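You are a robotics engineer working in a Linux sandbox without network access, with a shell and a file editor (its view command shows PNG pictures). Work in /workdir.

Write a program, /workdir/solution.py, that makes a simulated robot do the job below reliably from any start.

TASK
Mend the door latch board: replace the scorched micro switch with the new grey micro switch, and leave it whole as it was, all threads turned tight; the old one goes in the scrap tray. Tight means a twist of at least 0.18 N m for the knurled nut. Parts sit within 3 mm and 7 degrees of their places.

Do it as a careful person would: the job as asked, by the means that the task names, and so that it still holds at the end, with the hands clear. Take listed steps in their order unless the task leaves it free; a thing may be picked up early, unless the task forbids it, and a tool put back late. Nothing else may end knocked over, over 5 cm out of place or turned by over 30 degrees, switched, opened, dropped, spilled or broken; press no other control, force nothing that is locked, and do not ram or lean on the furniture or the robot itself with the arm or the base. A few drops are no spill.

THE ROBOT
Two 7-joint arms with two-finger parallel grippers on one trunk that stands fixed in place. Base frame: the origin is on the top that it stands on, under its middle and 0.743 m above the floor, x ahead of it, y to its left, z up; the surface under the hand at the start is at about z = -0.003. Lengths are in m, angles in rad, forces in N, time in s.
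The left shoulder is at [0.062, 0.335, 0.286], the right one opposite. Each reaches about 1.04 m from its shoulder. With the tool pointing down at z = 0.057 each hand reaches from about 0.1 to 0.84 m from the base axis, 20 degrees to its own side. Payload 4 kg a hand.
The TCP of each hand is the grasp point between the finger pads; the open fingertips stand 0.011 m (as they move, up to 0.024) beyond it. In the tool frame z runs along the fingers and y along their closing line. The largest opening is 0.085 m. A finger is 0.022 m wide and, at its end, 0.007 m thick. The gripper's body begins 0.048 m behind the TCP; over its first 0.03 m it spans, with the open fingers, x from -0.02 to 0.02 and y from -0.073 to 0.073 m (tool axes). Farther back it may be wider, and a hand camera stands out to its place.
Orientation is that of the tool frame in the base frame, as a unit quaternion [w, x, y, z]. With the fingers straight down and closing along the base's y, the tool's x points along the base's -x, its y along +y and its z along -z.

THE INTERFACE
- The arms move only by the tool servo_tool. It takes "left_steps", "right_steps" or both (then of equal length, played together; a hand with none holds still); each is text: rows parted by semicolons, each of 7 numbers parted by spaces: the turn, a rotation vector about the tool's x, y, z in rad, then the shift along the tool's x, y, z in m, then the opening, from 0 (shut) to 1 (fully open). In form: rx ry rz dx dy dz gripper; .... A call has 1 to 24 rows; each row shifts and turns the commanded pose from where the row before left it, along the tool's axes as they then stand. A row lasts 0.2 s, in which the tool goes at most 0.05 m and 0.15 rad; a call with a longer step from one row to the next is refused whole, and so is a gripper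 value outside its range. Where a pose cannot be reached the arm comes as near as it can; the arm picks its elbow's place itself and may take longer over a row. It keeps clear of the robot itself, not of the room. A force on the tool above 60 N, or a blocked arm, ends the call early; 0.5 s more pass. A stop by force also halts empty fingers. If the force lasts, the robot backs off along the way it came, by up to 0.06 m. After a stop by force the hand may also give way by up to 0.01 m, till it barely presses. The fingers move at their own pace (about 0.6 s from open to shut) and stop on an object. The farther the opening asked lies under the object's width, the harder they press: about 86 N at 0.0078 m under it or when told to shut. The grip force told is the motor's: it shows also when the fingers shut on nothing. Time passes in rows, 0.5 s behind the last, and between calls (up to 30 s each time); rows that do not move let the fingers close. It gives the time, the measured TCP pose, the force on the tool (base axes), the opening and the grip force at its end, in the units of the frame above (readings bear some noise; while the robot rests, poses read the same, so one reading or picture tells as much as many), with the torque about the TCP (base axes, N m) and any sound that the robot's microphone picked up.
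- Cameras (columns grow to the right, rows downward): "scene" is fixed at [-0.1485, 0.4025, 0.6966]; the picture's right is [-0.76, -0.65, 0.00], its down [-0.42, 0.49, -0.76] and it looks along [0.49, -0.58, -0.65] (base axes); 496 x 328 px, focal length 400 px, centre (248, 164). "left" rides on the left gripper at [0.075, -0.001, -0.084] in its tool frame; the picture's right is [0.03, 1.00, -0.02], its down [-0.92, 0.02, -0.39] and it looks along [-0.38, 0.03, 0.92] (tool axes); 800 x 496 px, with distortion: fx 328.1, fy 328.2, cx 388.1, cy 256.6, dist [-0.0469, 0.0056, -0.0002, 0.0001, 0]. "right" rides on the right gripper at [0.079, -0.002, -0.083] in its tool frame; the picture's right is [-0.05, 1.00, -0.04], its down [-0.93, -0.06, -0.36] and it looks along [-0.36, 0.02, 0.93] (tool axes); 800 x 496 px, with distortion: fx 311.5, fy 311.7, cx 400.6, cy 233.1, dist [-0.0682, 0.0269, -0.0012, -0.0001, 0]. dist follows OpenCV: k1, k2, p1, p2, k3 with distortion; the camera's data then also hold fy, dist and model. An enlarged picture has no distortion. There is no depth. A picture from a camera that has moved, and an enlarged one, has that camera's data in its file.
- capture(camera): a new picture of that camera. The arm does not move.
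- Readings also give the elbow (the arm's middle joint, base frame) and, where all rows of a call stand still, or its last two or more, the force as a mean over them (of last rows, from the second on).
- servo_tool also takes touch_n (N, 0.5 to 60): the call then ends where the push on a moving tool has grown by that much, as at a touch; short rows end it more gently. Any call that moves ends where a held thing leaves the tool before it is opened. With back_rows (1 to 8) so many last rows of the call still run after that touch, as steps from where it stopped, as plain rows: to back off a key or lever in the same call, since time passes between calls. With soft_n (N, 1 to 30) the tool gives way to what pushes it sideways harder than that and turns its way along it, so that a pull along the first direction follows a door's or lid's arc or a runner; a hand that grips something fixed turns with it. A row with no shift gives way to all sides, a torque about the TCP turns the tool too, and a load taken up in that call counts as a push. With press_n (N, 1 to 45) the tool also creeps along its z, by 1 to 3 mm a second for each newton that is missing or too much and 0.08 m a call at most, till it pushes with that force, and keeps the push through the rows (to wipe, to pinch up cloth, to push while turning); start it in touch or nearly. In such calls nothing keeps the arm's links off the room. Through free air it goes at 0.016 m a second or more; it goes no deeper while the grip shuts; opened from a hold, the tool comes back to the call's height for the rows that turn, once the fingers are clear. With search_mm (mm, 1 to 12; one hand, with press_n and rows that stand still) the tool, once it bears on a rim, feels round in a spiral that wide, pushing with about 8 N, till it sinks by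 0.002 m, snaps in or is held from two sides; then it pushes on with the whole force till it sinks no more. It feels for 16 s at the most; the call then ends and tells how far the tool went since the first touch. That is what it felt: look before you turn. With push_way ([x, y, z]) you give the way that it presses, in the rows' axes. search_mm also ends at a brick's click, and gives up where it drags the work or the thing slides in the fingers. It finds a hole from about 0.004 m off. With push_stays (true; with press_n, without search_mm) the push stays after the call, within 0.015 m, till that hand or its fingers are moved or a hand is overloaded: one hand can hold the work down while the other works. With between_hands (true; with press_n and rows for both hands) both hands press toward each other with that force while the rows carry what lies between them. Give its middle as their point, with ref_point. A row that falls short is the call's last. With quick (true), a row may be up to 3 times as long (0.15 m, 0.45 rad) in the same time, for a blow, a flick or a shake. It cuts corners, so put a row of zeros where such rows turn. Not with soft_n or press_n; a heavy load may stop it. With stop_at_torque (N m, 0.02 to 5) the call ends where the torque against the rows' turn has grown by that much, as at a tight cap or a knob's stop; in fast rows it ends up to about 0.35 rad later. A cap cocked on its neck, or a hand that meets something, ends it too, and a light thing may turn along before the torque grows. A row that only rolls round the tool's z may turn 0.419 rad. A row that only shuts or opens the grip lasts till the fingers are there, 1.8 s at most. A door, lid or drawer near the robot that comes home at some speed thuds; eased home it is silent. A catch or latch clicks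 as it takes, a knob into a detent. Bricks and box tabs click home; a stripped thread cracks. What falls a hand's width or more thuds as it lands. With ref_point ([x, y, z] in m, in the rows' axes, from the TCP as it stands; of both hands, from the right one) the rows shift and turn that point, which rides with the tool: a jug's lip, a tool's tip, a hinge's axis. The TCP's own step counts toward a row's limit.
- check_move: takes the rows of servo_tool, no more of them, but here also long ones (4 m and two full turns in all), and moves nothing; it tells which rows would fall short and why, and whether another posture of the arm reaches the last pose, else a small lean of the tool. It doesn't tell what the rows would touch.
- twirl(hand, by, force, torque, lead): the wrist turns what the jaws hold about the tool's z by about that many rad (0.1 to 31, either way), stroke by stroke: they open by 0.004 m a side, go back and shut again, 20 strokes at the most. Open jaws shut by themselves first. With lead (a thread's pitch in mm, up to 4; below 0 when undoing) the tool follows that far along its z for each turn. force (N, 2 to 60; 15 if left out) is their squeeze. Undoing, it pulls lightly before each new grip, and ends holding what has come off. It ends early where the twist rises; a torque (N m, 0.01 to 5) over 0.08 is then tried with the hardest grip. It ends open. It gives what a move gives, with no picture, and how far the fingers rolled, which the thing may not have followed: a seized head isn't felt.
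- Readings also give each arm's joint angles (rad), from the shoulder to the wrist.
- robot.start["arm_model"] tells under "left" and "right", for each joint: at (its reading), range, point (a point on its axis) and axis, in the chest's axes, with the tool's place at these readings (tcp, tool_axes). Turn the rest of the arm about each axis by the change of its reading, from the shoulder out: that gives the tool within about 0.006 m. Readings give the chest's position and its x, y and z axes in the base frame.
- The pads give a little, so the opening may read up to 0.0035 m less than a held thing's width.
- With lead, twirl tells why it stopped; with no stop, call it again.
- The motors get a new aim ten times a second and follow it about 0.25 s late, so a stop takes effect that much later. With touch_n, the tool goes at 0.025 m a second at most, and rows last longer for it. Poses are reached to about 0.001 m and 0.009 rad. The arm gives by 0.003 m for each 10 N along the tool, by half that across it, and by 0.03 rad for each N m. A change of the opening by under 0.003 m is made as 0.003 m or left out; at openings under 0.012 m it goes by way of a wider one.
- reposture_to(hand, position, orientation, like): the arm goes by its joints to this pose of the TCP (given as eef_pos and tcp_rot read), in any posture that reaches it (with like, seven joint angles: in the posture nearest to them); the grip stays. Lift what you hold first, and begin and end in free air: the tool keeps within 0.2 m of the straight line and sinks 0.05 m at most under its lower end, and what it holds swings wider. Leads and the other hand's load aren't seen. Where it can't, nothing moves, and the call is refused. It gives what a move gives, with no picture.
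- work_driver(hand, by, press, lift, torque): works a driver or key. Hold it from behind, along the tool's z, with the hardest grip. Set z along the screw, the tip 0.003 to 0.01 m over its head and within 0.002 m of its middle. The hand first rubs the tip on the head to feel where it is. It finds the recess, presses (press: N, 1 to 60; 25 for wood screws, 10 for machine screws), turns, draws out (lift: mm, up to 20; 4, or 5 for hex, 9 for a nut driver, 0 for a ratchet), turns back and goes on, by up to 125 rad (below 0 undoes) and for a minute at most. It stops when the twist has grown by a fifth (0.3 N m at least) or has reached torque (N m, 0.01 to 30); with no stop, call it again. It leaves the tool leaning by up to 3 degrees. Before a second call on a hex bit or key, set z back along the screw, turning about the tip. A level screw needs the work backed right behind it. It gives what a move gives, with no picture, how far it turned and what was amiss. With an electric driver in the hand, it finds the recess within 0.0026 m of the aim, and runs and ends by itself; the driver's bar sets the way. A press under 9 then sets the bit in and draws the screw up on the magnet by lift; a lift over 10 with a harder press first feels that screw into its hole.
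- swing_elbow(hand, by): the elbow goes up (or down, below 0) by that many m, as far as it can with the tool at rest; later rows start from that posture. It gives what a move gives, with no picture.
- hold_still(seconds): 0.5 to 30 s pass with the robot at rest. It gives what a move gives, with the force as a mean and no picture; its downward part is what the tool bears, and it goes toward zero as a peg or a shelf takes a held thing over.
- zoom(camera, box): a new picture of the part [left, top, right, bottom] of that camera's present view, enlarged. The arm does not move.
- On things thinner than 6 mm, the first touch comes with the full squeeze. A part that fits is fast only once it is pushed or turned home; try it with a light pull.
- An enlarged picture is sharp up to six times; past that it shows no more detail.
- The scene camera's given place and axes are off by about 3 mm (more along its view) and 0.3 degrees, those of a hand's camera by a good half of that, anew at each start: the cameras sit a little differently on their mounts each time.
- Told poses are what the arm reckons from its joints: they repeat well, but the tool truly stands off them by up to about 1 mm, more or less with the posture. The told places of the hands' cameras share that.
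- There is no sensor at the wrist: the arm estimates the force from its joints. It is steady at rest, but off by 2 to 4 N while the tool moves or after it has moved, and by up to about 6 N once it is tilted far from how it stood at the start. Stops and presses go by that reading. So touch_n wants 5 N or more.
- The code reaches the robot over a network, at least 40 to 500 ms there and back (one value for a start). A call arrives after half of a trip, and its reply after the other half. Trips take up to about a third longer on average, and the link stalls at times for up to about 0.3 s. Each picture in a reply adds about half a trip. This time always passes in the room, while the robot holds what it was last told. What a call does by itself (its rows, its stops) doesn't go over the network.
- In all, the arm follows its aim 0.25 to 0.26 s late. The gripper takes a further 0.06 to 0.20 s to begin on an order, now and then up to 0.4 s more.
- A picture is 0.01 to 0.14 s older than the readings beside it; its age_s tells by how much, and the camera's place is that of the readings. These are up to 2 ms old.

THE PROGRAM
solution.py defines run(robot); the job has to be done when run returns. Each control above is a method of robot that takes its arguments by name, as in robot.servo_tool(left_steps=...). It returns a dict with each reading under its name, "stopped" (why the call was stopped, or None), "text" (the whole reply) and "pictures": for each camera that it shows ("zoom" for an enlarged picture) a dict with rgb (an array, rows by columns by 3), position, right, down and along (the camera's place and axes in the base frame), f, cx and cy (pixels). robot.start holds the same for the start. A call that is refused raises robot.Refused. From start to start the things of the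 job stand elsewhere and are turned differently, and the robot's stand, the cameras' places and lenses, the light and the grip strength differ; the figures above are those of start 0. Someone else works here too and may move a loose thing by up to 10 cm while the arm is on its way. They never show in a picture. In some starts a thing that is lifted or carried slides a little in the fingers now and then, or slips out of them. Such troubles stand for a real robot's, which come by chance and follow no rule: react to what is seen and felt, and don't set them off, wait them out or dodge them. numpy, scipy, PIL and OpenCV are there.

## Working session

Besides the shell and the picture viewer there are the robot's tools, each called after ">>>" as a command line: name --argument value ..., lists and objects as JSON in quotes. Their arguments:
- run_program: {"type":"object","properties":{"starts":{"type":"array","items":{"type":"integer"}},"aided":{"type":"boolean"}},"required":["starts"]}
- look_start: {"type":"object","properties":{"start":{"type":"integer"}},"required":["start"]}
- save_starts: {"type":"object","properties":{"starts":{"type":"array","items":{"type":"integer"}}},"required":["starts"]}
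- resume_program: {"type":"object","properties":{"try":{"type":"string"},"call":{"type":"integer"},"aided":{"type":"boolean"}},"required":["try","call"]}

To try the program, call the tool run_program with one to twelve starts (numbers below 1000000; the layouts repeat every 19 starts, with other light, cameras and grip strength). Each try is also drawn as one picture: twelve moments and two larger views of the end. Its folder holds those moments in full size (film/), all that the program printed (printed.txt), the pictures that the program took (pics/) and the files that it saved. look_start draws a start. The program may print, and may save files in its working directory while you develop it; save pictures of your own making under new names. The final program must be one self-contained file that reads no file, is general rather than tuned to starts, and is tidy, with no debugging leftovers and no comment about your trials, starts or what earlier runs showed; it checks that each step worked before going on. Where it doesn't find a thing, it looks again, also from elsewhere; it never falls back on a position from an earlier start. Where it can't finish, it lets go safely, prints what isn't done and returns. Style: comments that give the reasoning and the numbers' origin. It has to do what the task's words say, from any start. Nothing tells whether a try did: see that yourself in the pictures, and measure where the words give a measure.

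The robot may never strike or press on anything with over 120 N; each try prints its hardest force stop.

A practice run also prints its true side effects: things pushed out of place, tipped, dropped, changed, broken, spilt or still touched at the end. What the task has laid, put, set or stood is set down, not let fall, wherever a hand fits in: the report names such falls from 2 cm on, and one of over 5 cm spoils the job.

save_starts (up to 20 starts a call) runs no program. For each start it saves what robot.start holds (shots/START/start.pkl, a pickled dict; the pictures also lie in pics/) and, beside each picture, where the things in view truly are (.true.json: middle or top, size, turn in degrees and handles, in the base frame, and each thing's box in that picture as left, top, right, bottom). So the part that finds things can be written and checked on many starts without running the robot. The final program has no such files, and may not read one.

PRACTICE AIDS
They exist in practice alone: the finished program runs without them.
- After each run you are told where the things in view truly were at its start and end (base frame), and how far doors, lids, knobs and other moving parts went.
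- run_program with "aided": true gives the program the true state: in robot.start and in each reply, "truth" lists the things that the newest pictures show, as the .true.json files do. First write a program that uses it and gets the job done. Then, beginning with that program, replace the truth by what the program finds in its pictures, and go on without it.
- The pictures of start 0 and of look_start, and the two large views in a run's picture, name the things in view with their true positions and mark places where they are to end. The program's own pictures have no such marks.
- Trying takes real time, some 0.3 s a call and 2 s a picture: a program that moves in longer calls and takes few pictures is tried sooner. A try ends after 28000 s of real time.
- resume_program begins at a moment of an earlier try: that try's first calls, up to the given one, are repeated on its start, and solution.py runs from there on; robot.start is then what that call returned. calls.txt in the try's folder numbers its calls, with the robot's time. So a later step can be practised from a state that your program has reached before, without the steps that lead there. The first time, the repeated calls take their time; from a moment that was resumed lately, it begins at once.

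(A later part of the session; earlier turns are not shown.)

```bash
cd /workdir && cat src/e_hand.py src/d_room.py
```

```text
# ------------------------------------------------------------------ an arm

UPPER_ARM, FOREARM, WRIST_TO_TCP = 0.4208, 0.3144, 0.3095       # from the arm's model
FULL_SPAN, LEAST_SPAN = 0.72, 0.255     # shoulder to wrist, a little inside the elbow's range
WIDEST = 0.085
CARRY = 0.105       # TCP over the bench, at which a held part clears the studs and nuts
ALOFT = 0.38        # TCP height at which the fingers clear everything on the bench


class Hand:
    """One arm with its gripper and camera."""

    def __init__(self, robot, side):
        self.robot, self.side, self.reply = robot, side, robot.start
        model = robot.start["arm_model"][side]
        self.shoulder = np.add(robot.start["chest position"],
                               [*model["point"][0][:2], model["point"][1][2]])
        self.sense = np.sign(model["axis"][0][2])       # the two arms are mirror images
        self.aim, self.readings, self.opening = self.pose, 1, 1.0
        self.whole_view, self.first_view = View(robot.start["pictures"][side]), None
        self.told_mount = self.mount = self.pose.inverse() * self.whole_view.camera
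        self.room, self.setbacks, self.chance = None, 0, np.random.default_rng(0)

    # -- readings and plain moves

    @property
    def pose(self):
        w, *xyz = self.reply[f"{self.side}_tcp_rot"]
        return Pose(self.reply[f"{self.side}_eef_pos"], Rotation.from_quat([*xyz, w]).as_matrix())

    @property
    def width(self):
        return self.reply[f"{self.side}_gripper_width"]

    @property
    def squeeze(self):
        return self.reply[f"{self.side}_grasp_force"]

    def steps(self, rows):
        text = "; ".join(" ".join(f"{x:.4f}" for x in (*row, self.opening)) for row in rows)
        return {f"{self.side}_steps": text}

    def rows(self, poses):
        """Rows from the aim through the poses, rounded as the robot reads them."""
        rows, aim = [], self.aim
        for pose in poses:
            step = aim.inverse() * pose
            rows.append(np.round([*turn_of(step.R), *step.p], 4))
            aim = aim * Pose(rows[-1][3:], turn(rows[-1][:3]))
        return rows

    def servo(self, rows, **options):
        """Plays rows and keeps track of the aim. Gives the reason of a stop, or None."""
        rows = np.round(rows, 4)
        for first in range(0, len(rows), 24):
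            self.reply = self.robot.servo_tool(**self.steps(rows[first:first + 24]), **options)
            for row in rows[first:first + 24]:
                self.aim = self.aim * Pose(row[3:], turn(row[:3]))
            if self.reply["stopped"] or "press_n" in options:
                self.aim, self.readings = self.pose, 1
            if self.reply["stopped"]:
                break
        return self.reply["stopped"]

    def control(self, name, **arguments):
        """A built-in control; the aim is then wherever it left the tool."""
        self.reply = getattr(self.robot, name)(hand=self.side, **arguments)
        self.aim, self.readings = self.pose, 1
        return self.reply["stopped"]

    def follow(self, poses):
        """Goes through free air. Each pose is reached with a scatter of some 0.5 mm, so the aim
        is drawn toward the mean of the last few readings, not set to the last one."""
        stopped = self.servo(self.rows([*poses, poses[-1]]))
        distance, angle = self.aim.apart(self.pose)
        if stopped or distance > 0.006 or angle > 0.05:
            self.aim, self.readings = self.pose, 1
            raise Trouble(stopped or "the arm fell short of its aim")
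        self.readings = min(self.readings + 1, 5)
        self.aim = self.aim.toward(self.pose, 1 / self.readings)

    def line(self, goal, step):
        distance, angle = self.aim.apart(goal)
        count = int(max(distance / step, angle / 0.14)) + 1
        return [self.aim.toward(goal, (i + 1) / count) for i in range(count)]

    def move(self, goal, step=0.03):
        self.follow(self.line(goal, step))

    def feel(self, goal, force=8, step=3 * MM):
        """Creeps toward a pose; true if it met something. 8 N is twice the force's error."""
        start, readings = self.aim, self.readings
        stopped = self.servo(self.rows(self.line(goal, step)), touch_n=force)
        way = goal.p - start.p
        share = (self.pose.p - start.p) @ way / (way @ way)
        if stopped:                     # the aim stays on the line, as far as the tool got
            self.aim, self.readings = start.toward(goal, share), min(readings, 2)
        elif (1 - share) * norm(way) > 4 * MM:          # stretched far, the arm gives instead
            self.servo(self.rows([start.toward(goal, share)]))
            return True
        return bool(stopped)

    def rise(self, height):
        """Near the end of its reach the arm may lag behind; the next move makes up for that."""
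        with contextlib.suppress(Trouble):
            self.move(self.leaned(self.aim.moved(height * Z)), 0.01)

    def swing(self, tool, axis, angle, rise=0.0, hop=0.0):
        """Turns the tool, which stands about at the pose `tool`, round the upright line through
        `axis`, anticlockwise from above. It goes up by `hop` first, and by `rise` on the way.
        Only a plain roll may go 0.4 rad in a row."""
        count = int(abs(angle) / (0.4 if tool.R[2, 2] < -0.9999 else 0.14)) + 1
        offset = self.aim * tool.inverse()
        stopped = self.servo(self.rows(
            offset * tool.turned(share * angle * Z, axis).moved((hop + share * rise) * Z)
            for share in np.linspace(0, 1, count + 1)))
        if stopped:
            raise Trouble(stopped)

    def set_opening(self, width):
        """The fingers go there with the next move."""
        self.opening = float(np.clip(width / WIDEST, 0, 1))

    def grip(self, width):
        self.set_opening(width)
        self.servo(np.zeros((2, 6)))

    # -- the camera

    def view(self, picture):
        """The camera's first picture shows the bench before the robot, so its green holds."""
        view = View(picture)
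        view.tool = view.camera * self.told_mount.inverse()
        view.camera, view.fingers = view.tool * self.mount, fingers_shape(self.width)
        self.first_view = self.first_view or view
        view.green = self.first_view.green
        return view

    def capture(self):
        return self.view(self.robot.capture(camera=self.side)["pictures"][self.side])

    def zoom(self, points, margin):
        """An enlarged picture (six times at most) of the points and `margin` m around them."""
        whole = self.whole_view
        whole.camera = self.pose * self.mount
        around = margin * np.concatenate([whole.camera.R.T[:2], -whole.camera.R.T[:2]])
        pixels = whole.project(np.reshape(points, (-1, 1, 3)) + around).reshape(-1, 2)
        low, high = np.clip([pixels.min(0), pixels.max(0)], 0, whole.size)
        size = whole.size * max(*((high - low) / whole.size), 1 / 6)
        corner = np.clip((low + high - size) / 2, 0, whole.size - size)
        box = [int(x) for x in (*corner, *(corner + size))]
        return self.view(self.robot.zoom(camera=self.side, box=box)["pictures"]["zoom"])

    def calibrate(self):
        """The camera's told place is a few mm off. The open pads show where it really sits."""
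        pads = pads_shape(self.width / MM)
        view = self.zoom(self.pose(pads.samples[:, 0]), 8 * MM)
        view.fingers = Shape()
        shifts = lattice(MM, 6 * MM, 6 * MM, 6 * MM).reshape(-1, 3)
        _, tool = best(match(pads, [view.tool], shifts, view, 0.5 * MM))
        tool, _, score = fit(pads, tool, [view], (1, 0.6, 0.4, 0.4), (3, 3, 3), (0.002,) * 3)
        if score > 0.7:
            self.mount = tool.inverse() * view.camera
        return score > 0.7

    # -- postures

    def elbow(self, wrist):
        """Where the elbow is when it stands highest."""
        span = np.clip(norm(wrist - self.shoulder), 0.2, 0.73)
        way = unit(wrist - self.shoulder)
        along = (UPPER_ARM ** 2 - FOREARM ** 2 + span ** 2) / (2 * span)
        upward = unit(Z - way[2] * way)
        return self.shoulder + along * way + np.sqrt(UPPER_ARM ** 2 - along ** 2) * upward

    def reaches(self, pose):
        """With the elbow up and a margin on the wrist's bend (2.04) and roll (3.05)."""
        wrist = pose(-WRIST_TO_TCP * Z)
        forearm = unit(wrist - self.elbow(wrist)) @ pose.R
        return (LEAST_SPAN - MM < norm(wrist - self.shoulder) < FULL_SPAN + MM
                and forearm[2] > np.cos(1.98) and abs(heading(forearm)) < 2.8)

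    def leaned(self, pose):
        """The pose, leaned about the fingertips just as far as the arm's span needs."""
        sideways = unit(np.cross(pose.p - self.shoulder, Z))
        for _ in range(5):
            span = norm(pose(-WRIST_TO_TCP * Z) - self.shoulder)
            excess = span - np.clip(span, LEAST_SPAN, FULL_SPAN)
            if abs(excess) < MM / 2:
                break
            pose = pose.turned(sideways * np.clip(excess / 0.27, -0.2, 0.2), pose(0.02 * Z))
        return pose

    def polar(self, pose):
        """Distance and bearing from the shoulder, height, and roll and lean against that bearing.
        Moves that are straight in these terms never wind the wrist up to its stop."""
        out = pose.p - self.shoulder
        axes = turn(-heading(out) * Z) @ pose.R
        lean = unit(np.cross(axes[:, 2], Z)) * np.arccos(np.clip(-axes[2, 2], -1, 1))
        roll = heading(turn(-lean) @ axes[:, 0])
        return np.array([norm(out[:2]), heading(out), pose.p[2], roll, *lean[:2]])

    def from_polar(self, polar):
        distance, bearing, height, roll, *lean = polar
        foot = Pose([*self.shoulder[:2], 0], turn(bearing * Z))
        return foot * Pose([distance, 0, height], turn([*lean, 0]) @ pointing_down(roll))

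    def reposture(self, bearing, *bends):
        """Brings the whole arm into the upright plane at this bearing."""
        slants = np.cumsum(bends)
        reach = np.array([UPPER_ARM, FOREARM, WRIST_TO_TCP])
        in_plane = Pose([reach @ np.sin(slants), 0, reach @ np.cos(slants)],
                        turn(slants[2] * Y) @ turn(np.pi * Z))
        pose = Pose(self.shoulder, turn(bearing * Z)) * in_plane
        self.control("reposture_to", position=pose.p.tolist(),
                     orientation=np.roll(Rotation.from_matrix(pose.R).as_quat(), 1).tolist(),
                     like=[float(self.sense * bearing), bends[0], 0, bends[1], 0, bends[2], 0])

    def draw_in(self):
        """Straight up, then toward the robot's middle, where no wall can stand."""
        start = self.polar(self.aim)
        above = np.array([*start[:2], max(start[2], ALOFT), *start[3:]])
        self.follow(self.path([start, above, [0.34, 0.45 * self.sense, 0.43, start[3], 0, 0]]))

    def stand_by(self):
        self.reposture(0.4 * self.sense, 0.0, 0.3, 0.7)

    def get_ready(self):
        self.reposture(0.7 * self.sense, 0.1, 1.35, np.pi - 1.45)

    # -- routes

    def gaps(self, poses, load=0.0):
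        """The least gaps of the hand, as a set of balls, to things and to posts, for each pose.
        A held part reaches out by `load` along the tool's x."""
        camera = self.mount(-0.012 * Z)
        balls = np.array([(x, 0, 0.015, 0.012) for x in np.linspace(-load, load, 6)] + [
            (0, 0, -0.005, 0.03), (0, 0.047, -0.06, 0.021), (0, -0.047, -0.06, 0.021),
            (0, 0, -0.085, 0.04), (0, 0, -0.125, 0.04), (*camera, 0.025),
            (0.055, 0.028, -0.16, 0.025), (0.055, -0.028, -0.16, 0.025),
            *((0, 0, -z, 0.047) for z in (0.17, 0.22, 0.27, 0.31))])
        centres = np.array([pose(balls[:, :3]) for pose in poses])
        # The fingers and their load are meant to come down among low things.
        centres[:, :7, 2] = np.maximum(centres[:, :7, 2], self.room.bench + CARRY)
        return (self.room.gaps(centres) - balls[:, 3]).min(-1)

    def path(self, corners):
        """Poses through these polar corners, each within a row's limits of the one before."""
        poses = []
        for a, b in zip(corners, corners[1:]):
            change = np.subtract(b, a)
            length = norm(change[:3] * [1, max(a[0], b[0]), 1])
            angle = abs(change[1] + change[3]) + norm(change[4:]) + abs(change[1]) / 2
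            count = int(max(length / 0.03, angle / 0.13)) + 1
            for share in np.linspace(0, 1, count + 1)[1:]:
                last = poses[-1] if poses else self.aim
                pose = self.leaned(self.from_polar(a + share * change))
                parts = int(max(np.divide(last.apart(pose), (0.045, 0.145)))) + 1
                poses += [last.toward(pose, (i + 1) / parts) for i in range(parts)]
        return poses

    def routes(self, goal, load):
        """Ways to the goal (up, across, down), the low and short ones first, that come no nearer
        to anything than 2 cm, or than their ends are."""
        start, end = self.polar(self.aim), self.polar(goal)
        at_ends = self.gaps([self.aim, goal], load).min(1)
        from_things, from_posts = np.clip(at_ends - 0.004, 0.004, 0.02)
        on_the_spot = norm((goal.p - self.aim.p)[:2]) < 0.012 and self.aim.apart(goal)[1] < 0.3
        lowest = max(start[2], end[2], 0 if on_the_spot else self.room.bench + CARRY)
        heights = [*np.arange(lowest, ALOFT - 0.03, 0.05), max(lowest, ALOFT)]
        detours = [(0, 0), (-0.08, 0), (0.08, 0), (0, 0.15), (0, -0.15),
                   (-0.08, 0.2), (-0.08, -0.2)]
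        for height, detour in itertools.product(heights, [None, *detours]):
            corners = np.array([start, start, start, end, end, end])
            corners[1:5, 2] = height
            if detour:                                  # the hand turns only at a spot between
                corners[2:4, :2] = (start[:2] + end[:2]) / 2 + detour
            poses = self.path(corners if detour else corners[[0, 1, 4, 5]])
            things, posts = self.gaps(poses, load)
            across = [pose.p[2] > height - 0.008 and not on_the_spot for pose in poses]
            if things[across].min(initial=1) >= from_things and posts.min() >= from_posts:
                yield poses

    def can_follow(self, poses):
        """The robot checks 24 poses at a time: the four nearest to a post, and twenty more."""
        picked = {*np.argsort(self.gaps(poses)[1])[:4],
                  *np.linspace(len(poses) - 1, 0, 20).astype(int)}
        reply = self.robot.check_move(**self.steps(self.rows(poses[i] for i in sorted(picked))))
        return f"{self.side} hand would fall short" not in reply

    def costs(self, poses, load=0.0):
        """How awkward poses are: 0 with 3 cm all round, 1 at 2 cm, and steeply more below that.
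        The arm refuses poses from about 15 mm off the robot's own posts on."""
        gaps = self.gaps(poses, load)
        crowding = ([100, 100] @ np.maximum(0.03 - gaps, 0)
                    + [300, 1000] @ np.maximum(0.019 - gaps, 0))
        possible = [self.reaches(pose) for pose in poses] & (gaps[1] > 0.005)
        return np.where(possible, crowding, np.inf)

    def raise_elbow(self):
        """Rolling makes the elbow drift aside, which uses up the wrist's range."""
        highest = self.elbow(self.pose(-WRIST_TO_TCP * Z))
        if norm(highest - self.reply[f"{self.side}_elbow"]) > 0.1:
            with contextlib.suppress(self.robot.Refused):
                self.control("swing_elbow", by=0.2)

    def go_over(self, poses, penalties, hover, load=0.0):
        """Travels to `hover` m over the handiest of the poses, and gives its index. After
        setbacks, near-equal poses are shuffled, so that the same one is not tried over again."""
        turns = [abs(self.polar(pose)[3] - self.polar(self.aim)[3] / 2) for pose in poses]
        costs = self.costs(poses, load) + penalties + 0.1 * np.array(turns)
        costs += min(self.setbacks, 5) * self.chance.random(len(costs))
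        self.raise_elbow()
        for index in np.argsort(costs)[:min(20, np.isfinite(costs).sum())]:
            over = self.leaned(poses[index].moved(hover * Z))
            for route in itertools.islice(self.routes(over, load), 3):
                if self.can_follow([*route, poses[index]]):
                    log('go_over', index, len(poses), 'cost', costs[index], 'gap', self.gaps([poses[index]], load), 'route gap', self.gaps(route, load).min(1), 'top', max(p.p[2] for p in route), self.polar(over))  #DEV
                    self.follow(route)
                    return index
        raise NoWay("the hand found no clear way there")


# -------------------------------------------------------------- free space

class Room:
    """The free space over the bench, in cells of 1 cm. A cell is free once bare mat was seen
    through it; the rest counts as filled, up to 0.3 m (the leaflet and the tallest bottles)."""

    CELL = 0.01

    def __init__(self, bench, shoulders):
        self.bench = bench
        self.cells = lattice(self.CELL, 0.65, 0.7, 0.16) + [0.35, 0, bench + 0.165]
        self.ground = self.cells[:, :, 0]
        self.filled = self.cells[..., 2] < bench + 0.3
        # The robot's own posts, as ends and radius: the leaning pole with its foot and bracket,
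        # and each arm's column, on which the idle arm stands upright.
        self.posts = [((0, -0.01, 0.1), (-0.13, -0.01, 0.85), 0.025),
                      ((0, 0, 0), (0, 0, 0.07), 0.058)]
        self.posts += [((x, y, 0), (x, y, 1), 0.05) for x, y, _ in shoulders]
        self.feet = np.array([foot for foot, _, _ in self.posts[1:]])
        self.update([])

    def carve(self, view):
        self.filled[self.filled] = view.read(view.bare, self.cells[self.filled]) == 0

    def update(self, footprints):
        """Works out distances. Pictures cannot clear the space right over a thing, so the known
        things come in by their footprints: (pose, least x y, greatest x y, height)."""
        filled, levels = self.filled.copy(), self.cells[0, 0, :, 2] - self.bench
        filled[..., 9:] = np.logical_and.accumulate(filled[..., 9:], axis=-1)   # nothing floats
        heights = (filled * levels).max(-1)
        taken = heights > 0
        for foot in self.feet:
            heights[norm((self.ground - foot)[..., :2]) < 0.095] = 0
        for margin in (0.02, 0.004):
            for pose, low, high, height in footprints:
                local = pose.inverse()(self.ground)[..., :2]
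                inside = ((local > low - margin) & (local < high + margin)).all(-1)
                heights[inside] = 0 if margin > 0.01 else np.maximum(heights[inside], height)
        self.spare_ground = ndimage.distance_transform_edt(~taken & (heights == 0), self.CELL)
        self.distances = ndimage.distance_transform_edt(levels > heights[..., None], self.CELL)

    def lookup(self, table, points):
        index = ((points - self.cells[0, 0, 0]) / self.CELL)[..., :table.ndim]
        return ndimage.map_coordinates(table, np.moveaxis(index, -1, 0), order=1, mode="nearest")

    def gaps(self, points):
        """Distances from points to the nearest thing, and to the nearest post."""
        above = np.maximum(points[..., 2] - self.cells[0, 0, -1, 2], 0)
        things, posts = self.lookup(self.distances, points) + above - self.CELL / 2, np.inf
        for foot, head, radius in self.posts:
            axis, out = np.subtract(head, foot), points - foot
            share = np.clip(out @ axis / (axis @ axis), 0, 1)
            posts = np.minimum(posts, norm(out - share[..., None] * axis) - radius)
        return np.array([np.minimum(things, points[..., 2] - self.bench), posts])
```

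```bash
cd /workdir && cat src/b_shape.py src/f_parts.py
```

```text
# ------------------------------------------------------- outlines of parts

class Shape:
    """A part's edges as samples, and the boxes that it fills (they hide edges).

    A sample holds a point, the edge's direction and the normals of the two faces that meet
    there; the edge can be seen when one of them faces the camera. Sizes are given in mm,
    as is `error`, by which the real edges may depart from these.
    """

    def __init__(self, scale=1.0, error=0.25):
        self.unit, self.error = scale * MM, error * MM
        self.samples = np.zeros((0, 4, 3))
        self.boxes = []

    def add(self, points, along, first, second):
        rows = np.broadcast_arrays(np.array(points, float) * self.unit, along, first, second)
        self.samples = np.concatenate([self.samples, np.stack(rows, axis=1)])
        return self

    def line(self, a, b, first, second, spacing):
        a, b = np.array(a, float), np.array(b, float)
        count = max(3, int(norm(b - a) / spacing))
        shares = np.linspace(0, 1, count + 2)[1:-1, None]      # corners are rounded: skip them
        return self.add(a + shares * (b - a), unit(b - a), first, second)

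    def circle(self, centre, radius, face, count=16, hole=False):
        angles = np.arange(count) * 2 * np.pi / count
        out = np.stack([np.cos(angles), np.sin(angles), 0 * angles], axis=1)
        return self.add(centre + radius * out, np.cross(Z, out), face, face if hole else out)

    def solid(self, low, high):
        self.boxes.append((np.array(low) * self.unit, np.array(high) * self.unit))
        return self

    def box(self, low, high, spacing, top_only=False):
        corners, axes = np.array([low, high], float), np.eye(3)
        for along, i, j in itertools.product(range(3), (0, 1), (0, 1)):
            u, v = (along + 1) % 3, (along + 2) % 3
            ends = corners.copy()
            ends[:, u], ends[:, v] = corners[i, u], corners[j, v]
            if not top_only or ends[0, 2] == high[2]:
                self.line(*ends, (2 * i - 1) * axes[u], (2 * j - 1) * axes[v], spacing)
        return self.solid(low, high)

    def join(self, other, shift):
        self.add(other.samples[:, 0] / self.unit + shift, *other.samples[:, 1:].swapaxes(0, 1))
        for low, high in other.boxes:
            self.solid(low / self.unit + shift, high / self.unit + shift)
        return self

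    def facing(self, pose, eye):
        """Points and directions of the samples that the shape itself does not hide."""
        points, along = pose(self.samples[:, 0]), self.samples[:, 1] @ pose.R.T
        toward = np.einsum("nki,ni->nk", self.samples[:, 2:] @ pose.R.T, eye - points)
        shown = (toward.max(1) > 0) & ~self.hides(pose, points, eye, -0.2 * MM)
        return points[shown], along[shown]

    def hides(self, pose, points, eye, margin):
        """Which points lie behind this shape's boxes, grown by `margin`, as seen from `eye`."""
        eye, points = pose.inverse()(eye), pose.inverse()(points)
        rays = points - eye
        rays[np.abs(rays) < 1e-9] = 1e-9
        hidden = np.zeros(points.shape[:-1], bool)
        for low, high in self.boxes:
            a, b = (low - margin - eye) / rays, (high + margin - eye) / rays
            enter, leave = np.minimum(a, b).max(-1), np.maximum(a, b).min(-1)
            hidden |= (enter < leave) & (enter < 1) & (leave > 0)
        return hidden


# Sizes in mm, measured by fitting these outlines to close pictures, for a board whose keeper bar
# is 180 mm long. All parts of one board share one scale, which is measured anew each time.
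# A part's origin is the middle of its underside. The board's lies on the bench midway between
# the studs, with x along the bar and y toward the cam levers.
PLATE_TOP, BAR_FOOT, NUT_FOOT, RIB_TOP, STUD_TOP = 15.8, 26.0, 30.9, 41.1, 41.4
STUD_X, SEAT_PITCH = 81.15, 47.52
NUT_HEIGHT, NUT_RADIUS = 16.0, 12.0
TRAY_FLOOR = 4 * MM


def switch_shape(scale):
    shape = Shape(scale).box((-7.87, -13.83, 0), (7.87, 13.83, 10.1), 1.5)
    for side in (-1, 1):
        shape.circle((5 * side, -11 * side, 10.1), 1.85, Z, 10, hole=True)
        shape.circle((5 * side, -11 * side, 0), 1.85, -Z, 10, hole=True)
    for x in (2.03, -3.88):                                                 # terminals
        shape.box((x - 0.33, -22.6, 2.8), (x + 0.33, -13.83, 7.3), 2)
    return shape.box((7.87, 7.56, 3.1), (9.92, 10.2, 7.1), 2)               # plunger


def nut_shape(scale):
    shape = Shape(scale, 0.35).circle((0, 0, NUT_HEIGHT), NUT_RADIUS, Z, 61)
    shape.circle((0, 0, NUT_HEIGHT), 2.7, Z, 24, hole=True).circle((0, 0, 4), NUT_RADIUS, -Z, 61)
    shape.circle((0, 0, 0), 2.7, -Z, 24, hole=True).circle((0, 0, 0), 7, -Z, 36)       # its boss
    for x, y in ((8.4, 8.4), (11, 4.6), (4.6, 11)):
        shape.solid((-x, -y, 4), (x, y, NUT_HEIGHT))
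    return shape


def bar_shape(scale):
    shape = Shape(scale).box((-90, -5.8, 0), (90, 5.8, 5), 8)
    shape.box((-59, -3.95, 5), (59, 3.95, RIB_TOP - BAR_FOOT), 8, top_only=True)
    for side in (-1, 1):
        shape.circle((side * STUD_X, 0, 5), 3.25, Z, 16, hole=True)
        for x, y, z in ((90, 5.8, 5), (59, 3.95, RIB_TOP - BAR_FOOT)):      # its ends count more
            shape.line((side * x, -y, z), (side * x, y, z), Z, side * X, 1.2)
    return shape


def board_shape(scale, seats=(-1, 0, 1), bar=True, nuts=True):
    shape = Shape(scale).line((-103.7, -27.7, 15.3), (103.7, -27.7, 15.3), Z, Z, 4)
    shape.line((-20, 56.1, 15.3), (20, 56.1, 15.3), Z, Z, 4)
    for side in (-1, 1):
        left, right = sorted((20 * side, 103.7 * side))
        shape.line((103.7 * side, -27.7, 15.3), (103.7 * side, 53.5, 15.3), Z, Z, 2)
        shape.box((left, 53.5, 15.3), (right, 56.1, 23.5), 6, top_only=True)
        shape.solid((118 * side - 15, 3, 0), (118 * side + 15, 26, 7))      # the clamps' lugs
    for seat in seats:
        shape.join(switch_shape(scale), (seat * SEAT_PITCH, 0, PLATE_TOP))
    if bar:
        shape.join(bar_shape(scale), (0, 0, BAR_FOOT))
    for x in (-STUD_X, STUD_X):
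        shape.solid((x - 5.5, -5.5, 0), (x + 5.5, 5.5, BAR_FOOT - 1))       # a stud on its pillar
        shape.solid((x - 2, -2, 0), (x + 2, 2, STUD_TOP))
        if nuts:                        # a nut may sit short of tight, so it only hides edges
            shape.solid((x - 12, -12, NUT_FOOT), (x + 12, 12, NUT_FOOT + NUT_HEIGHT + 2))
        else:
            shape.circle((x, 0, STUD_TOP), 1.5, Z, 24, hole=True)
    for x in (-34.5, 59):                                                   # cam levers
        shape.solid((x - 19, 33, 0), (x + 19, 47, 26))
    return shape.solid((-103.7, -27.7, 0), (103.7, 56.1, 15.3)).solid((-110, -24, 0), (110, 52, 12))


def tray_shape():
    shape = Shape(error=2)
    corners = np.array([(-1, -1, 1), (1, -1, 1), (1, 1, 1), (-1, 1, 1)]) * [57.5, 47.5, 26.5]
    for a, b in zip(corners, np.roll(corners, 1, axis=0)):
        shape.line(a, b, Z, Z, 4).solid(np.minimum(a, b) - [2, 2, 26], np.maximum(a, b) + [2, 2, 0])
    return shape


def pads_shape(width):
    """The edges of the fully open finger pads that the hand's camera sees (tool axes)."""
    shape = Shape()
    angles = np.linspace(0.2, 1.4, 5)
    cos, sin = np.cos(angles), np.sin(angles)
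    for side in (-1, 1):
        inner, outer = side * width / 2, side * (width / 2 + 6.5)
        for a, b, spacing in (((-11, inner, -26.4), (-11, inner, 6), 1.5),
                              ((11, outer, -26.4), (11, outer, 6), 1.5),
                              ((-6, inner, 11), (6, inner, 11), 1),
                              ((10, inner, 8.77), (10, outer, 8.77), 0.7),
                              ((11, inner, -26.4), (11, outer, -26.4), 1),
                              ((-11, inner, -26.4), (-11, inner + 4 * side, -26.4), 0.7)):
            shape.line(a, b, -Z, X, spacing)
        corner = np.stack([-6 - 5 * cos, inner + 0 * cos, 6 + 5 * sin], axis=1)
        shape.add(corner, np.stack([sin, 0 * cos, cos], axis=1), -Z, X)
    return shape


def tip_reach(width):
    """How far the fingertips stand beyond the TCP: they swing on links 57 mm long."""
    return np.sqrt(0.057 ** 2 - (width / 2 - 0.005) ** 2) - 0.0325


def fingers_shape(width):
    """Boxes round the pads, the links and the palm, for what they hide from the camera."""
    half, tip = width / 2 / MM, tip_reach(width) / MM
    shape = Shape().solid((-22, -75, -80), (22, 75, -46))
    for side in (-1, 1):
        for x, thick, start, end in ((11, 7.5, 38, 0), (9, 16, 45, 9), (14, 34, 80, 36)):
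            near, far = sorted((side * half, side * (half + thick)))
            shape.solid((-x, near, tip - start), (x, far, tip - end))
    return shape


# ------------------------------------------------------ the things of the job

PITCH = 0.8 * MM            # the studs are M5
THREAD = 6.5 * PITCH        # how far a nut rises from tight to free

# A way for the fingers to close on a part: along which of its lines, round which point, on what
# width, how far to either side the pads may sit (all in mm), and what speaks against it.
Jaw = collections.namedtuple("Jaw", "line middle width leeway penalty")


class Thing:
    """A thing's outline, the box round it, and where it was last seen."""

    rests = [np.eye(3)]         # the ways in which it can lie, by their steps from upright
    passing = 0.5               # share of the outline that must lie on edges
    play = 0.0                  # how far its size may be off

    def __init__(self, name, shape, pose=None):
        self.name, self.shape, self.pose = name, shape, pose
        self.low, self.high = shape.samples[:, 0].min(0) * [1, 1, 0], shape.samples[:, 0].max(0)
        self.corners = np.array(list(itertools.product(*zip(self.low, self.high))))
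        self.middle, self.size = (self.low + self.high) / 2, self.high - self.low

    def seen_at(self, pose):
        self.pose = pose

    def refit(self, pose, *how, **options):
        """Fits its outline from about this pose on."""
        return fit(self.shape, pose, *how, grow=self.play, **options)

    def lying(self, axes, centre, ground):
        """Its pose when it lies at that height with these axes, its middle over `centre`."""
        pose = Pose(centre - axes @ self.middle, axes)
        return pose.moved((ground - pose(self.corners)[:, 2].min()) * Z)

    def offset(self, point, margin=0.0):
        """The shortest way to a point from its footprint, grown by `margin`."""
        local = self.pose.inverse()([*point[:2], self.pose(self.middle)[2]])
        beyond = local - np.clip(local, self.low - margin, self.high + margin)
        return self.pose.R[:, :2] @ beyond[:2]

    def covers(self, point, margin=0.0):
        return not self.offset(point, margin).any()

    def overhangs(self, points):
        """Which points lie in or under the thing."""
        return self.shape.hides(self.pose, points, points.mean(0) + Z, 0.5 * MM)

    def body(self, step):
        """Points well inside its main box, a share `step` of its sides apart."""
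        low, high = self.shape.boxes[0]
        return (low + high) / 2 + lattice(step, 0.4, 0.4, 0.4).reshape(-1, 3) * (high - low)

    def background(self, view):
        return view.mat

    def may_show(self, view):
        """The pixels whose colour could be its own."""
        return ~view.greenish

    def fills(self, view, pose):
        """Whether the picture has its colour where its body would be."""
        return view.read(self.may_show(view), pose(self.body(0.13))).mean() > 0.7

    def resembles(self, blob):
        """Seen aslant, a thing looks wider by up to its height."""
        height, short, long = np.sort(self.size)
        return (0.6 * long < blob.long < 1.15 * long + 1.2 * height
                and 0.55 * short < blob.short < 1.15 * short + 1.5 * height)


class Tray(Thing):
    play = 0.05

    def background(self, view):
        return (tint(view.blurred(1))[..., 0] < 0.5).astype(np.uint8)      # all that is not red

    def fills(self, view, pose):
        return True


class Part(Thing):
    """A part of the board. `home` is its pose on the board, `lead_in` the length of the pins or
    studs that it goes over, and `grip` the tool's pose in its frame while it is held."""

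    round = False

    def __init__(self, name, shape, board, home, lead_in):
        self.home, self.lead_in = Pose(np.multiply(home, shape.unit)), lead_in * shape.unit
        self.grip = self.colour = None
        super().__init__(name, shape, board.pose * self.home)

    def note_colour(self, views, cover=None):
        """Its colour is that of its upper face, without what `cover` hides of it."""
        body = self.pose(self.body(0.07))
        face, colours = body[body[:, 2] > body[:, 2].max() - MM], []
        for view in views:
            hidden = cover is not None and cover.shape.hides(cover.pose, face, view.camera.p, MM)
            colours += list(view.read(view.rgb, face[view.sees(face) > hidden]))
        if not colours:
            raise Trouble(f"the {self.name} is hidden")
        self.colour = np.median(colours, axis=0)

    def grasps(self):
        """(tool pose, jaw, penalty) for the ways to take it, upright or leaning about the line
        on which the fingers close."""
        ground, size, found = self.pose(self.corners)[:, 2].min(), self.shape.unit, []
        leans = (-0.68, -0.45, -0.2, 0, 0.2, 0.4, 0.6, 0.8, 1)
        for jaw, side, lean in itertools.product(self.jaws(), (-1, 1), leans):
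            line = self.pose.R @ jaw.line
            if abs(line[2]) > 0.72:
                continue
            axes = pointing_down(heading(line) + side * np.pi / 2) @ turn(lean * Y)
            tips = self.pose(np.multiply(jaw.middle, size)) + 3 * MM * axes[:, 2]
            # The pads' corners (5 mm round, 6 mm out) stay 1.5 mm off the ground.
            tips[2] = max(tips[2], ground + (6.5 + 6 * abs(np.sin(lean)) - 5 * np.cos(lean)) * MM)
            found.append((Pose(tips - tip_reach(jaw.width * size) * axes[:, 2], axes), jaw,
                          jaw.penalty + (lean != 0) + 2 * abs(lean) + 30 * line[2] ** 2))
        return found

    def squared(self, grip):
        """The same grip, in the part's handiest axes."""
        return grip

    def rest_for(self, grip):
        """Index of the first rest in which a tool with this grip can set the part down. The hand
        clears the bench up to 40 degrees of lean toward its camera and 60 away from it, so a
        part that has fallen over is righted by a quarter turn with each grasp."""
        rises = np.array(self.rests)[:, 2] @ self.squared(grip).R           # of the tool's axes
        fine = [-0.65 < x < 0.87 and abs(y) < 0.3 and z < 0 for x, y, z in rises]
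        return fine.index(True) if any(fine) else int(rises[:, 2].argmin())


class Switch(Part):
    rests = [turn(np.pi / 2 * quarters) for quarters in (0 * X, -X, Y, -Y, 2 * Y, X)]

    def __init__(self, name, board, scale, seat):
        super().__init__(name, switch_shape(scale), board, (seat * SEAT_PITCH, 0, PLATE_TOP), 6.5)

    def jaws(self):
        """Taken toward the terminals, the pads do not press the plunger."""
        middle = (0, -4.5, 5)
        return [Jaw(X, middle, 15.7, 13, 0), Jaw(Z, middle, 10.1, 13, 0),
                Jaw(Y, middle, 36.4, 6, 4)]

    def may_show(self, view):
        """The one that has not been seen yet is grey. Blue and red lie 0.4 to 1 from that."""
        own = view.green + GREY if self.colour is None else tint(self.colour)
        alike = norm(tint(view.blurred(1)) - own) < 0.24 + 0.25 * norm(own - view.green - GREY)
        return alike & ~view.greenish


class Bar(Part):
    rests = [turn(angle * X) for angle in (0, 1.75, -1.75, np.pi)]  # fallen, it leans on its rib

    def __init__(self, board, scale):
        super().__init__("keeper bar", bar_shape(scale), board, (0, 0, BAR_FOOT),
                         STUD_TOP - BAR_FOOT)

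    def seen_at(self, pose):
        """Its ends look alike; it is taken to have turned the lesser way."""
        self.pose = pose * Pose(R=turn(np.pi * Z * (pose.R[:, 0] @ self.pose.R[:, 0] < 0)))

    def refit(self, pose, *how, **options):
        """Its long edges fit wherever it has slid along them; only its ends tell the place."""
        fits = [fit(self.shape, pose * Pose(slide * X), *how, **options)
                for slide in lattice(1.5 * MM, 0.024)]
        return max(fits, key=lambda result: result[2] - norm(result[0].p - pose.p))

    def jaws(self):
        """It is taken by an end only where no finger fits beside its rib."""
        uppermost = ((0, 0, 9.7), 7.9) if self.pose.R[2, 2] > 0 else ((0, 0, 2.5), 11.6)
        ends = [Jaw(line, (x, 0, 2.5), width, 5, 15)
                for x in (-76, 76) for line, width in ((Y, 11.6), (Z, 5))]
        return [Jaw(Y, *uppermost, 36, 0), Jaw(Z, (0, 0, 7.5), 15.1, 36, 0), *ends]


class Nut(Part):
    rests = [turn(np.pi / 2 * quarters) for quarters in (0 * Y, Y, 2 * Y)]
    round = True
    passing = 0.35              # its edges are dark on dark

    def __init__(self, name, board, scale, side):
        foot = NUT_FOOT + THREAD / (scale * MM)         # its home is at the top of the thread
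        super().__init__(name, nut_shape(scale), board, (side * STUD_X, 0, foot), STUD_TOP - foot)

    def seen_at(self, pose):
        """How far it is turned about its own axis does not show."""
        self.pose = Pose(pose.p, turn(self.pose.yaw * Z)) if pose.R[2, 2] > 0.995 else pose

    def squared(self, grip):
        """Its y is named after the line on which the fingers close, its x after their lean."""
        line = grip.R[:, 1] * (1 if grip.R[2, 0] < 0 else -1)
        return Pose(R=turn((np.pi / 2 - heading(line)) * Z)) * grip

    def may_show(self, view):
        """The light differs by a fifth or so across the bench."""
        return view.blurred(1).max(-1) < 1.4 * self.colour.max()

    def jaws(self):
        level = unit(np.cross(self.pose.R[2], Z))
        upright = abs(self.pose.R[2, 2]) > 0.9
        lines = [turn(k * np.pi / 8 * Z) @ X for k in range(8)] if upright else [level]
        return [Jaw(line, (0, 0, 10), 2 * NUT_RADIUS, 5, 0) for line in lines]
```

```bash
cd /workdir && cat src/g_job.py
```

```text
# ----------------------------------------------------------------- the job

HOVER = 0.03        # from this far over a grasp the camera sees the whole part past the fingers
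SLACK = 0.012       # how much wider than a part the fingers open
OFF_MIDDLE = 0.05   # held farther out than this, the bar is held by an end and may droop


class Job:
    def __init__(self, robot):
        self.robot = robot
        self.hand, self.idle = Hand(robot, "left"), Hand(robot, "right")
        self.room = Room(-0.003, [self.hand.shoulder, self.idle.shoulder])      # good to 1 cm
        self.hand.room = self.idle.room = self.room
        self.board, self.tray = None, Tray("scrap tray", tray_shape())
        self.parts, self.nuts, self.switches, self.on_board = [], [], [], set()
        self.bar = self.old = self.new = self.held = self.missing = None

    # -- looking

    def note_things(self):
        things = [self.board, self.tray, *(p for p in self.parts if p not in self.on_board)]
        self.room.update([(t.pose, t.low[:2], t.high[:2], t.size[2]) for t in things
                          if t is not None and t.pose is not None and t is not self.held])

    def look_down_on(self, point, height):
        """A whole picture with the camera about `height` over a point of the bench."""
        hand, poses, penalties = self.hand, [], []
        for roll, rise, aside in itertools.product(
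                np.arange(-2, 2.1, 0.5), (0, 0.1, 0.2), (0 * X, X, -X, Y, -Y)):
            axes = pointing_down(heading(point - hand.shoulder) + roll) @ turn(0.15 * Y)
            place = point + (height + rise) * Z + 0.08 * aside - axes @ hand.mount.p
            poses.append(hand.leaned(Pose([*place[:2], min(place[2], ALOFT)], axes)))
            penalties.append(5 * rise + 0.5 * norm(aside) + 2 * norm(turn_of(axes.T @ poses[-1].R)))
        if not self.held:
            hand.set_opening(WIDEST)
        hand.go_over(poses, penalties, 0, self.load())
        view = hand.capture()
        self.room.carve(view)
        self.note_things()
        return view

    def lookouts(self):
        """Points of the bench over which the board and its surroundings show."""
        return self.board.pose([(0.22, -0.03, 0), (0.08, 0.1, 0), (-0.1, 0.1, 0), (-0.28, 0, 0),
                                (0, -0.1, 0)])

    def board_guesses(self, views):
        """The board's outline, in several sizes, laid on each patch of about its size: patches
        of the last picture, and those that all pictures have in common."""
        shifts = lattice(3 * MM, 0.024, 0.024, 0).reshape(-1, 3)
        for used in (views[-1:], views)[:len(views)]:
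            masks = [view.mat for view in used]
            for blob in blobs(used, masks, np.array([0.35, 0, 0.012]), 0.04, self.room.feet):
                if not (0.16 < blob.long < 0.3 and 0.06 < blob.short < 0.14):
                    continue
                for flip, scale in itertools.product((0, np.pi), (0.91, 0.97, 1.03, 1.09)):
                    poses = [Pose(blob.centre, turn(yaw * Z)) * Pose([0, -0.014, -0.015])
                             for yaw in blob.yaw + flip + np.linspace(-0.1, 0.1, 7)]
                    _, pose = best(match(board_shape(scale), poses, shifts, views[-1], 2 * MM))
                    yield pose, scale

    def find_board(self):
        """Gives the pictures taken, and the likeliest poses and scales of the board."""
        hand, views, calibrated = self.hand, [], False
        # These places lie close to the robot; the lean lets the camera see far beyond them.
        for x, y, lean in ((0.3, 0.1, 0.25), (0.28, -0.1, 0.3), (0.42, 0, 0.4), (0.22, -0.14, 0.5),
                           (0.2, 0.06, 0.1), (0.38, 0.22, 0.2)):
            axes = pointing_down(heading([x, y, 0] - hand.shoulder)) @ turn(lean * Y)
            with contextlib.suppress(NoWay):
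                hand.go_over([hand.leaned(Pose([x, y, ALOFT], axes))], [0], 0)
            views.append(hand.capture())
            calibrated = calibrated or hand.calibrate()
            self.room.carve(views[-1])
            score, guesses = fit_boards(self.board_guesses(views), views, (6, 4, 3, 3))
            log('board?', score, calibrated)  #DEV
            if score > 0.62 and calibrated:
                return views, guesses
        raise Trouble("the latch board was not found")

    def place_board(self, pose, scale):
        self.board = Thing("board", board_shape(scale, seats=(), bar=False, nuts=False), pose)

    def measure_board(self, guesses, views, reaches, passing):
        """Views from several places settle its height and its scale together."""
        score, guesses = fit_boards(guesses, views, reaches)
        shown('board', views[-1], board_shape(guesses[0][1]), guesses[0][0], score, guesses[0][1] * 180)  #DEV
        if score < passing:
            raise Trouble("the latch board could not be measured")
        self.place_board(*guesses[0])
        return guesses

    def clear_view(self):
        """One hand does the whole job, as the board is clamped. The other stands upright."""
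        if self.idle.pose.R[2, 2] < 0:
            for hand in (self.idle, self.hand):
                hand.draw_in()
            self.idle.stand_by()
        self.hand.get_ready()

    def survey(self):
        self.room.carve(View(self.robot.capture(camera="scene")["pictures"]["scene"]))
        views, guesses = self.find_board()
        self.place_board(*guesses[0])
        for point in self.lookouts():
            with contextlib.suppress(NoWay):
                views.append(self.look_down_on(point, 0.46))
        guesses = self.measure_board(guesses, views, (8, 6, 4, 3, 3), 0.55)
        close = []
        for x in (-0.07, 0.07):
            views.append(self.look_down_on(self.board.pose([x, -0.01, 0]), 0.25))
            close.append(self.hand.zoom(self.board.pose(self.board.corners), 0.005))
        self.measure_board(guesses, close, (4, 3, 2, 1.5, 1, 1), 0.68)
        self.list_parts(close)
        for thing in (self.tray, self.new):
            self.find(thing, views)

    def list_parts(self, views):
        """The scorched switch is both darker and duller than the coloured ones beside it."""
        board, scale = self.board, self.board.shape.unit / MM
        self.nuts = [Nut("first nut", board, scale, -1), Nut("second nut", board, scale, 1)]
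        self.bar = Bar(board, scale)
        self.switches = [Switch("sound switch", board, scale, seat) for seat in (-1, 0, 1)]
        for part in (*self.nuts, *self.switches):
            part.note_colour(views, self.bar)
        glow = [switch.colour.max() * (0.1 + norm(tint(switch.colour) - views[0].green - GREY))
                for switch in self.switches]
        log('glow', glow)  #DEV
        if min(glow) > 0.85 * np.median(glow):
            raise Trouble("the scorched switch cannot be told from the others")
        self.old = self.switches[int(np.argmin(glow))]
        self.new = Switch("new switch", board, scale, int(np.argmin(glow)) - 1)
        self.old.name, self.new.pose = "scorched switch", None
        self.on_board = {*self.nuts, self.bar, *self.switches}
        self.parts = [*self.nuts, self.bar, *self.switches, self.new]

    def candidates(self, thing, view):
        """Blobs of its size that are not some other known thing, the nearest first."""
        centre = np.array([*view.camera.p[:2], self.board.pose.p[2] + 0.7 * thing.size[2]])
        others = [t for t in (self.board, *self.parts) if t is not thing and t.pose is not None]
        mask, least = thing.background(view), 0.3 * thing.size[:2].min()
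        found = [blob for blob in blobs([view], [mask], centre, least, self.room.feet)
                 if thing.resembles(blob) and not any(t.covers(blob.centre) for t in others)]
        return sorted(found, key=lambda blob: norm(blob.centre - centre))

    def plausible(self, thing, fits, view):
        """The fits as (score, pose), without those that have the wrong colour, lie on some
        other part, or sink into the bench or the board."""
        others = [part.pose(part.middle) for part in self.parts if part is not thing and part.pose]
        kept = []
        for pose, _, score in fits:
            points = pose(thing.shape.samples[:, 0]) + 4 * MM * Z       # heights err by that much
            if (score > 0.4 and thing.fills(view, pose)
                    and all(norm(pose(thing.middle) - other) > 9 * MM for other in others)
                    and points[:, 2].min() > self.board.pose.p[2]
                    and self.board.overhangs(points).mean() < 0.15):
                kept.append((score, pose))
        return kept

    def ground_at(self, point):
        """The height of the bench, or of the board's plate or the tray's floor on it."""
        if self.board.covers(point):
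            return self.board.pose.p[2] + PLATE_TOP * self.board.shape.unit
        if self.tray.pose and self.tray.covers(point):
            return self.board.pose.p[2] + TRAY_FLOOR
        return self.board.pose.p[2]

    def outlines_at(self, thing, centre, reach, yaw, sway, tilt):
        """Tries the thing's outline on a close picture: up to `reach` from a point, lying in each
        of its ways, turned within `sway` of `yaw` or of its right angles. Gives the picture and
        the plausible fits."""
        radius, blur = thing.size.max() / 2, max(MM, thing.shape.error)
        ground = self.board.pose.p[2] if thing is self.tray else self.ground_at(centre)
        centre = np.array([*centre[:2], ground + thing.middle[2]])
        view = self.hand.zoom(centre, radius + reach + 0.004)
        shifts = lattice(1.5 * blur, reach, reach, 0)[:, :, 0]
        shifts = shifts[ndimage.binary_erosion(view.read(thing.may_show(view), centre + shifts),
                                               border_value=1)]
        if not len(shifts):
            return view, []
        starts = []
        for rest, quarter in itertools.product(thing.rests, range(4)):
            yaws = yaw + quarter * np.pi / 2 + lattice(2 * blur / radius, sway)[:, 0]
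            poses = [thing.lying(turn(angle * Z) @ rest, centre, ground) for angle in yaws]
            starts.append(best(match(thing.shape, poses, shifts, view, blur)))
        starts.sort(key=lambda pair: -pair[0])
        reaches = np.array([2, 2, 1.5, 1, 0.7]) * blur / MM
        fits = [fit(thing.shape, pose, [view], reaches, (2, 2, 1), (tilt, tilt, 0.1), thing.play)
                for _, pose in starts[:12]]
        return view, self.plausible(thing, fits, view)

    def recognise(self, thing, blob):
        """Whether a patch on the mat is the thing; its pose is then noted."""
        view, fits = self.outlines_at(thing, blob.centre, 6 * max(MM, thing.shape.error), blob.yaw,
                                      16 * MM / thing.size.max(), 0)
        if not fits: log('recognise nothing', thing.name, blob.centre)  #DEV
        return self.accept(thing, fits, view, 0.6)

    @staticmethod
    def accept(thing, fits, view, passing):
        """Notes the fit that explains most, if it is good enough. The score alone would not do:
        a part's plain side has so few edges that they would all be found on its other side too."""
        score, pose = max(fits, default=(0, None), key=lambda pair: (
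            (pair[0] - 0.4) * len(view.outline(thing.shape, pair[1])[0])))
        if fits: shown(('recognise ' if passing == 0.6 else 'comb2 ') + thing.name, view, thing.shape, pose, score, [round(f[0], 2) for f in fits])  #DEV
        if score > passing:
            thing.seen_at(pose)
        return score > passing

    def comb(self, part, around):
        """A part that lies on or against something makes no patch of its own, and may lie aslant.
        Its outline is tried all round a point; a second picture then settles height and slant."""
        whole, found = self.look_down_on(around, 0.26), []
        reach = max(0.03, part.size.max() / 3)
        tile = lattice(5 * MM, reach, reach, 0) + 0.015 * Z
        spots = around + lattice(2 * reach, 0.12, 0.12, 0).reshape(-1, 3)
        mask = part.may_show(whole) & ~whole.greenish
        for spot in sorted(spots, key=lambda spot: norm(spot - around)):
            if (whole.sees(spot + tile) & whole.read(mask, spot + tile)).sum() >= 4:
                view, fits = self.outlines_at(part, spot, reach, 0, np.pi / 4, 0.25)
                found += [(*best(fits), fits, view)] if fits else []
                if fits: shown('comb ' + part.name, view, part.shape, found[-1][1], found[-1][0])  #DEV
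                if fits and found[-1][0] > 0.88:
                    break
        for _, pose, fits, first in sorted(found, key=lambda entry: -entry[0])[:3]:
            place = np.array([*pose.p[:2], around[2]])
            self.look_down_on(place + 0.08 * unit((place - first.camera.p) * [1, 1, 0]), 0.22)
            second = self.hand.zoom(pose(part.corners), 0.015)
            along_ray = lattice(MM, 0.025) * unit(first.camera.p - pose.p)
            starts = match(part.shape, [pose for _, pose in fits], along_ray, second, MM)
            fits = [fit(part.shape, pose, [first, second], (3, 2, 2, 1.5, 1, 0.7), (2, 2, 4),
                        (0.2, 0.2, 0.1)) for _, pose in starts]
            if self.accept(part, self.plausible(part, fits, first), second, 0.65):
                return True
        return False

    def follow_hints(self, thing, hints, visited):
        """Looks closely where the thing may be, first where most hints agree."""
        for _ in range(4):
            hints = [a for a in hints if norm(a - self.board.pose.p) < 0.5
                     and all(norm(a - b) > 0.04 for b in visited)]
            if not hints:
                break
            point = hints[np.argmax([(norm(a - hints) < 0.02).sum() for a in hints])]
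            visited.append(point)
            with contextlib.suppress(NoWay):
                seen = self.candidates(thing, self.look_down_on(point, 0.3))[:4]
                near = [blob for blob in seen if norm(blob.centre - point) < 0.2]
                if any(self.recognise(thing, blob) for blob in near):
                    return True
                hints += [blob.centre for blob in seen]
        return False

    def searches(self, thing, views):
        """Looks where the thing was, then from over the whole bench, then among other things.
        Yields for each look whether it was found."""
        last = [np.array([*thing.pose.p[:2], self.board.pose.p[2]])] if thing.pose else []
        hints = [blob.centre for view in views for blob in self.candidates(thing, view)]
        visited = []
        yield self.follow_hints(thing, hints + last, visited)
        with contextlib.suppress(NoWay):
            yield last and thing is not self.tray and self.comb(thing, last[0])
        stops = [*self.lookouts(), *self.board.pose([(x, -0.2, 0) for x in (-0.3, 0, 0.3)])]
        for point in stops:
            with contextlib.suppress(NoWay):
                seen = self.candidates(thing, self.look_down_on(point, 0.46))
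                yield self.follow_hints(thing, [blob.centre for blob in seen], visited)
        if thing is not self.tray:
            for point in (self.board.pose.p, self.tray.pose.p, *stops):
                with contextlib.suppress(NoWay):
                    yield self.comb(thing, point)

    def find(self, thing, views=()):
        """Finds a thing. If the space round it is not known to be free, looks at that too."""
        self.on_board.discard(thing)
        if not any(self.searches(thing, views)):
            raise Lost(f"the {thing.name} was not found")
        if isinstance(thing, Part) and self.is_home(thing):
            self.on_board.add(thing)
        self.note_things()
        for way in (X, Y, -X, -Y):
            if self.room.gaps(thing.pose.p + [0.06 * way + 0.12 * Z])[0, 0] < 0.02:
                with contextlib.suppress(NoWay):
                    self.look_down_on(thing.pose.p + 0.12 * way, 0.46)

    def sight(self, thing, tilt=0.0):
        """Measures a thing anew from where the hand is; false if it is no longer there."""
        view = self.hand.zoom(thing.pose(thing.corners), 6 * MM)
        reaches = np.array([3, 2, 1.5, 0.8, 0.3]) + 2 * thing.shape.error / MM
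        pose, _, score = thing.refit(thing.pose, [view], reaches, (2, 2, 1), (tilt, tilt, 0.1))
        shown('sight ' + thing.name, view, thing.shape, pose, score, (pose.p - thing.pose.p) / MM)  #DEV
        if score > thing.passing:
            thing.seen_at(pose)
        return score > thing.passing

    def sight_board(self, part):
        """Measures the board from over a part's home, which cancels the arm's own error there."""
        board, scale = self.board, self.board.shape.unit / MM
        seats = [round(p.home.p[0] / board.shape.unit / SEAT_PITCH)
                 for p in self.on_board if isinstance(p, Switch)]
        shape = board_shape(scale, seats, self.bar in self.on_board, nuts=False)
        view = self.hand.zoom((board.pose * part.home)(part.corners), 0.035)
        pose, _, score = fit(shape, board.pose, [view], (2, 1.5, 1, 0.7), (1, 1, 0.3),
                             (0, 0, 0.003))
        shown('board near ' + part.name, view, shape, pose, score, ((pose * part.home).p - (board.pose * part.home).p) / MM)  #DEV
        return pose if score > 0.3 else board.pose

    def holds(self):
        """The thinnest thing that is gripped, the bar's end, reads 3 to 5 mm."""
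        return self.held is not None and self.hand.width > 2 * MM and self.hand.squeeze > 5

    def sight_held(self):
        """Measures how the part sits between the pads, along which it can slide and pivot.
        False if that cannot be made out."""
        part, hand = self.held, self.hand
        if not self.holds():
            raise Trouble(f"the {part.name} slipped out of the fingers")
        view = hand.zoom((hand.pose * part.grip.inverse())(part.corners), 8 * MM)
        start = view.tool * part.grip.inverse()
        for _ in range(2):
            pose, _, score = part.refit(start, [view], (2, 1.5, 1, 0.7), (1.5, 0.5, 0.7),
                                        (0.01, 0.04, 0 if part.round else 0.01), axes=view.tool.R)
            shown('held ' + part.name, view, part.shape, pose, score, view.tool.R.T @ (pose.p - start.p) / MM, view.tool.R.T @ turn_of(pose.R @ start.R.T))  #DEV
            if score > part.passing - 0.1:
                part.pose, part.grip = pose, pose.inverse() * view.tool
                return True
            pivots = [start.turned(angle * view.tool.R[:, 1], view.tool(0.02 * Z))
                      for angle in np.linspace(-0.5, 0.5, 25)]
            shifts = lattice(1.5 * MM, 9 * MM, 0, 4.5 * MM).reshape(-1, 3) @ view.tool.R.T
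            _, start = best(match(part.shape, pivots, shifts, view, MM))
        return False

    def is_home(self, part):
        """Inside what the task allows (3 mm and 7 degrees) by the error of measuring it."""
        distance, angle = part.pose.apart(self.board.pose * part.home)
        return distance < 2.5 * MM and (part.pose.R[2, 2] > 0.99 if part.round else angle < 0.08)
```

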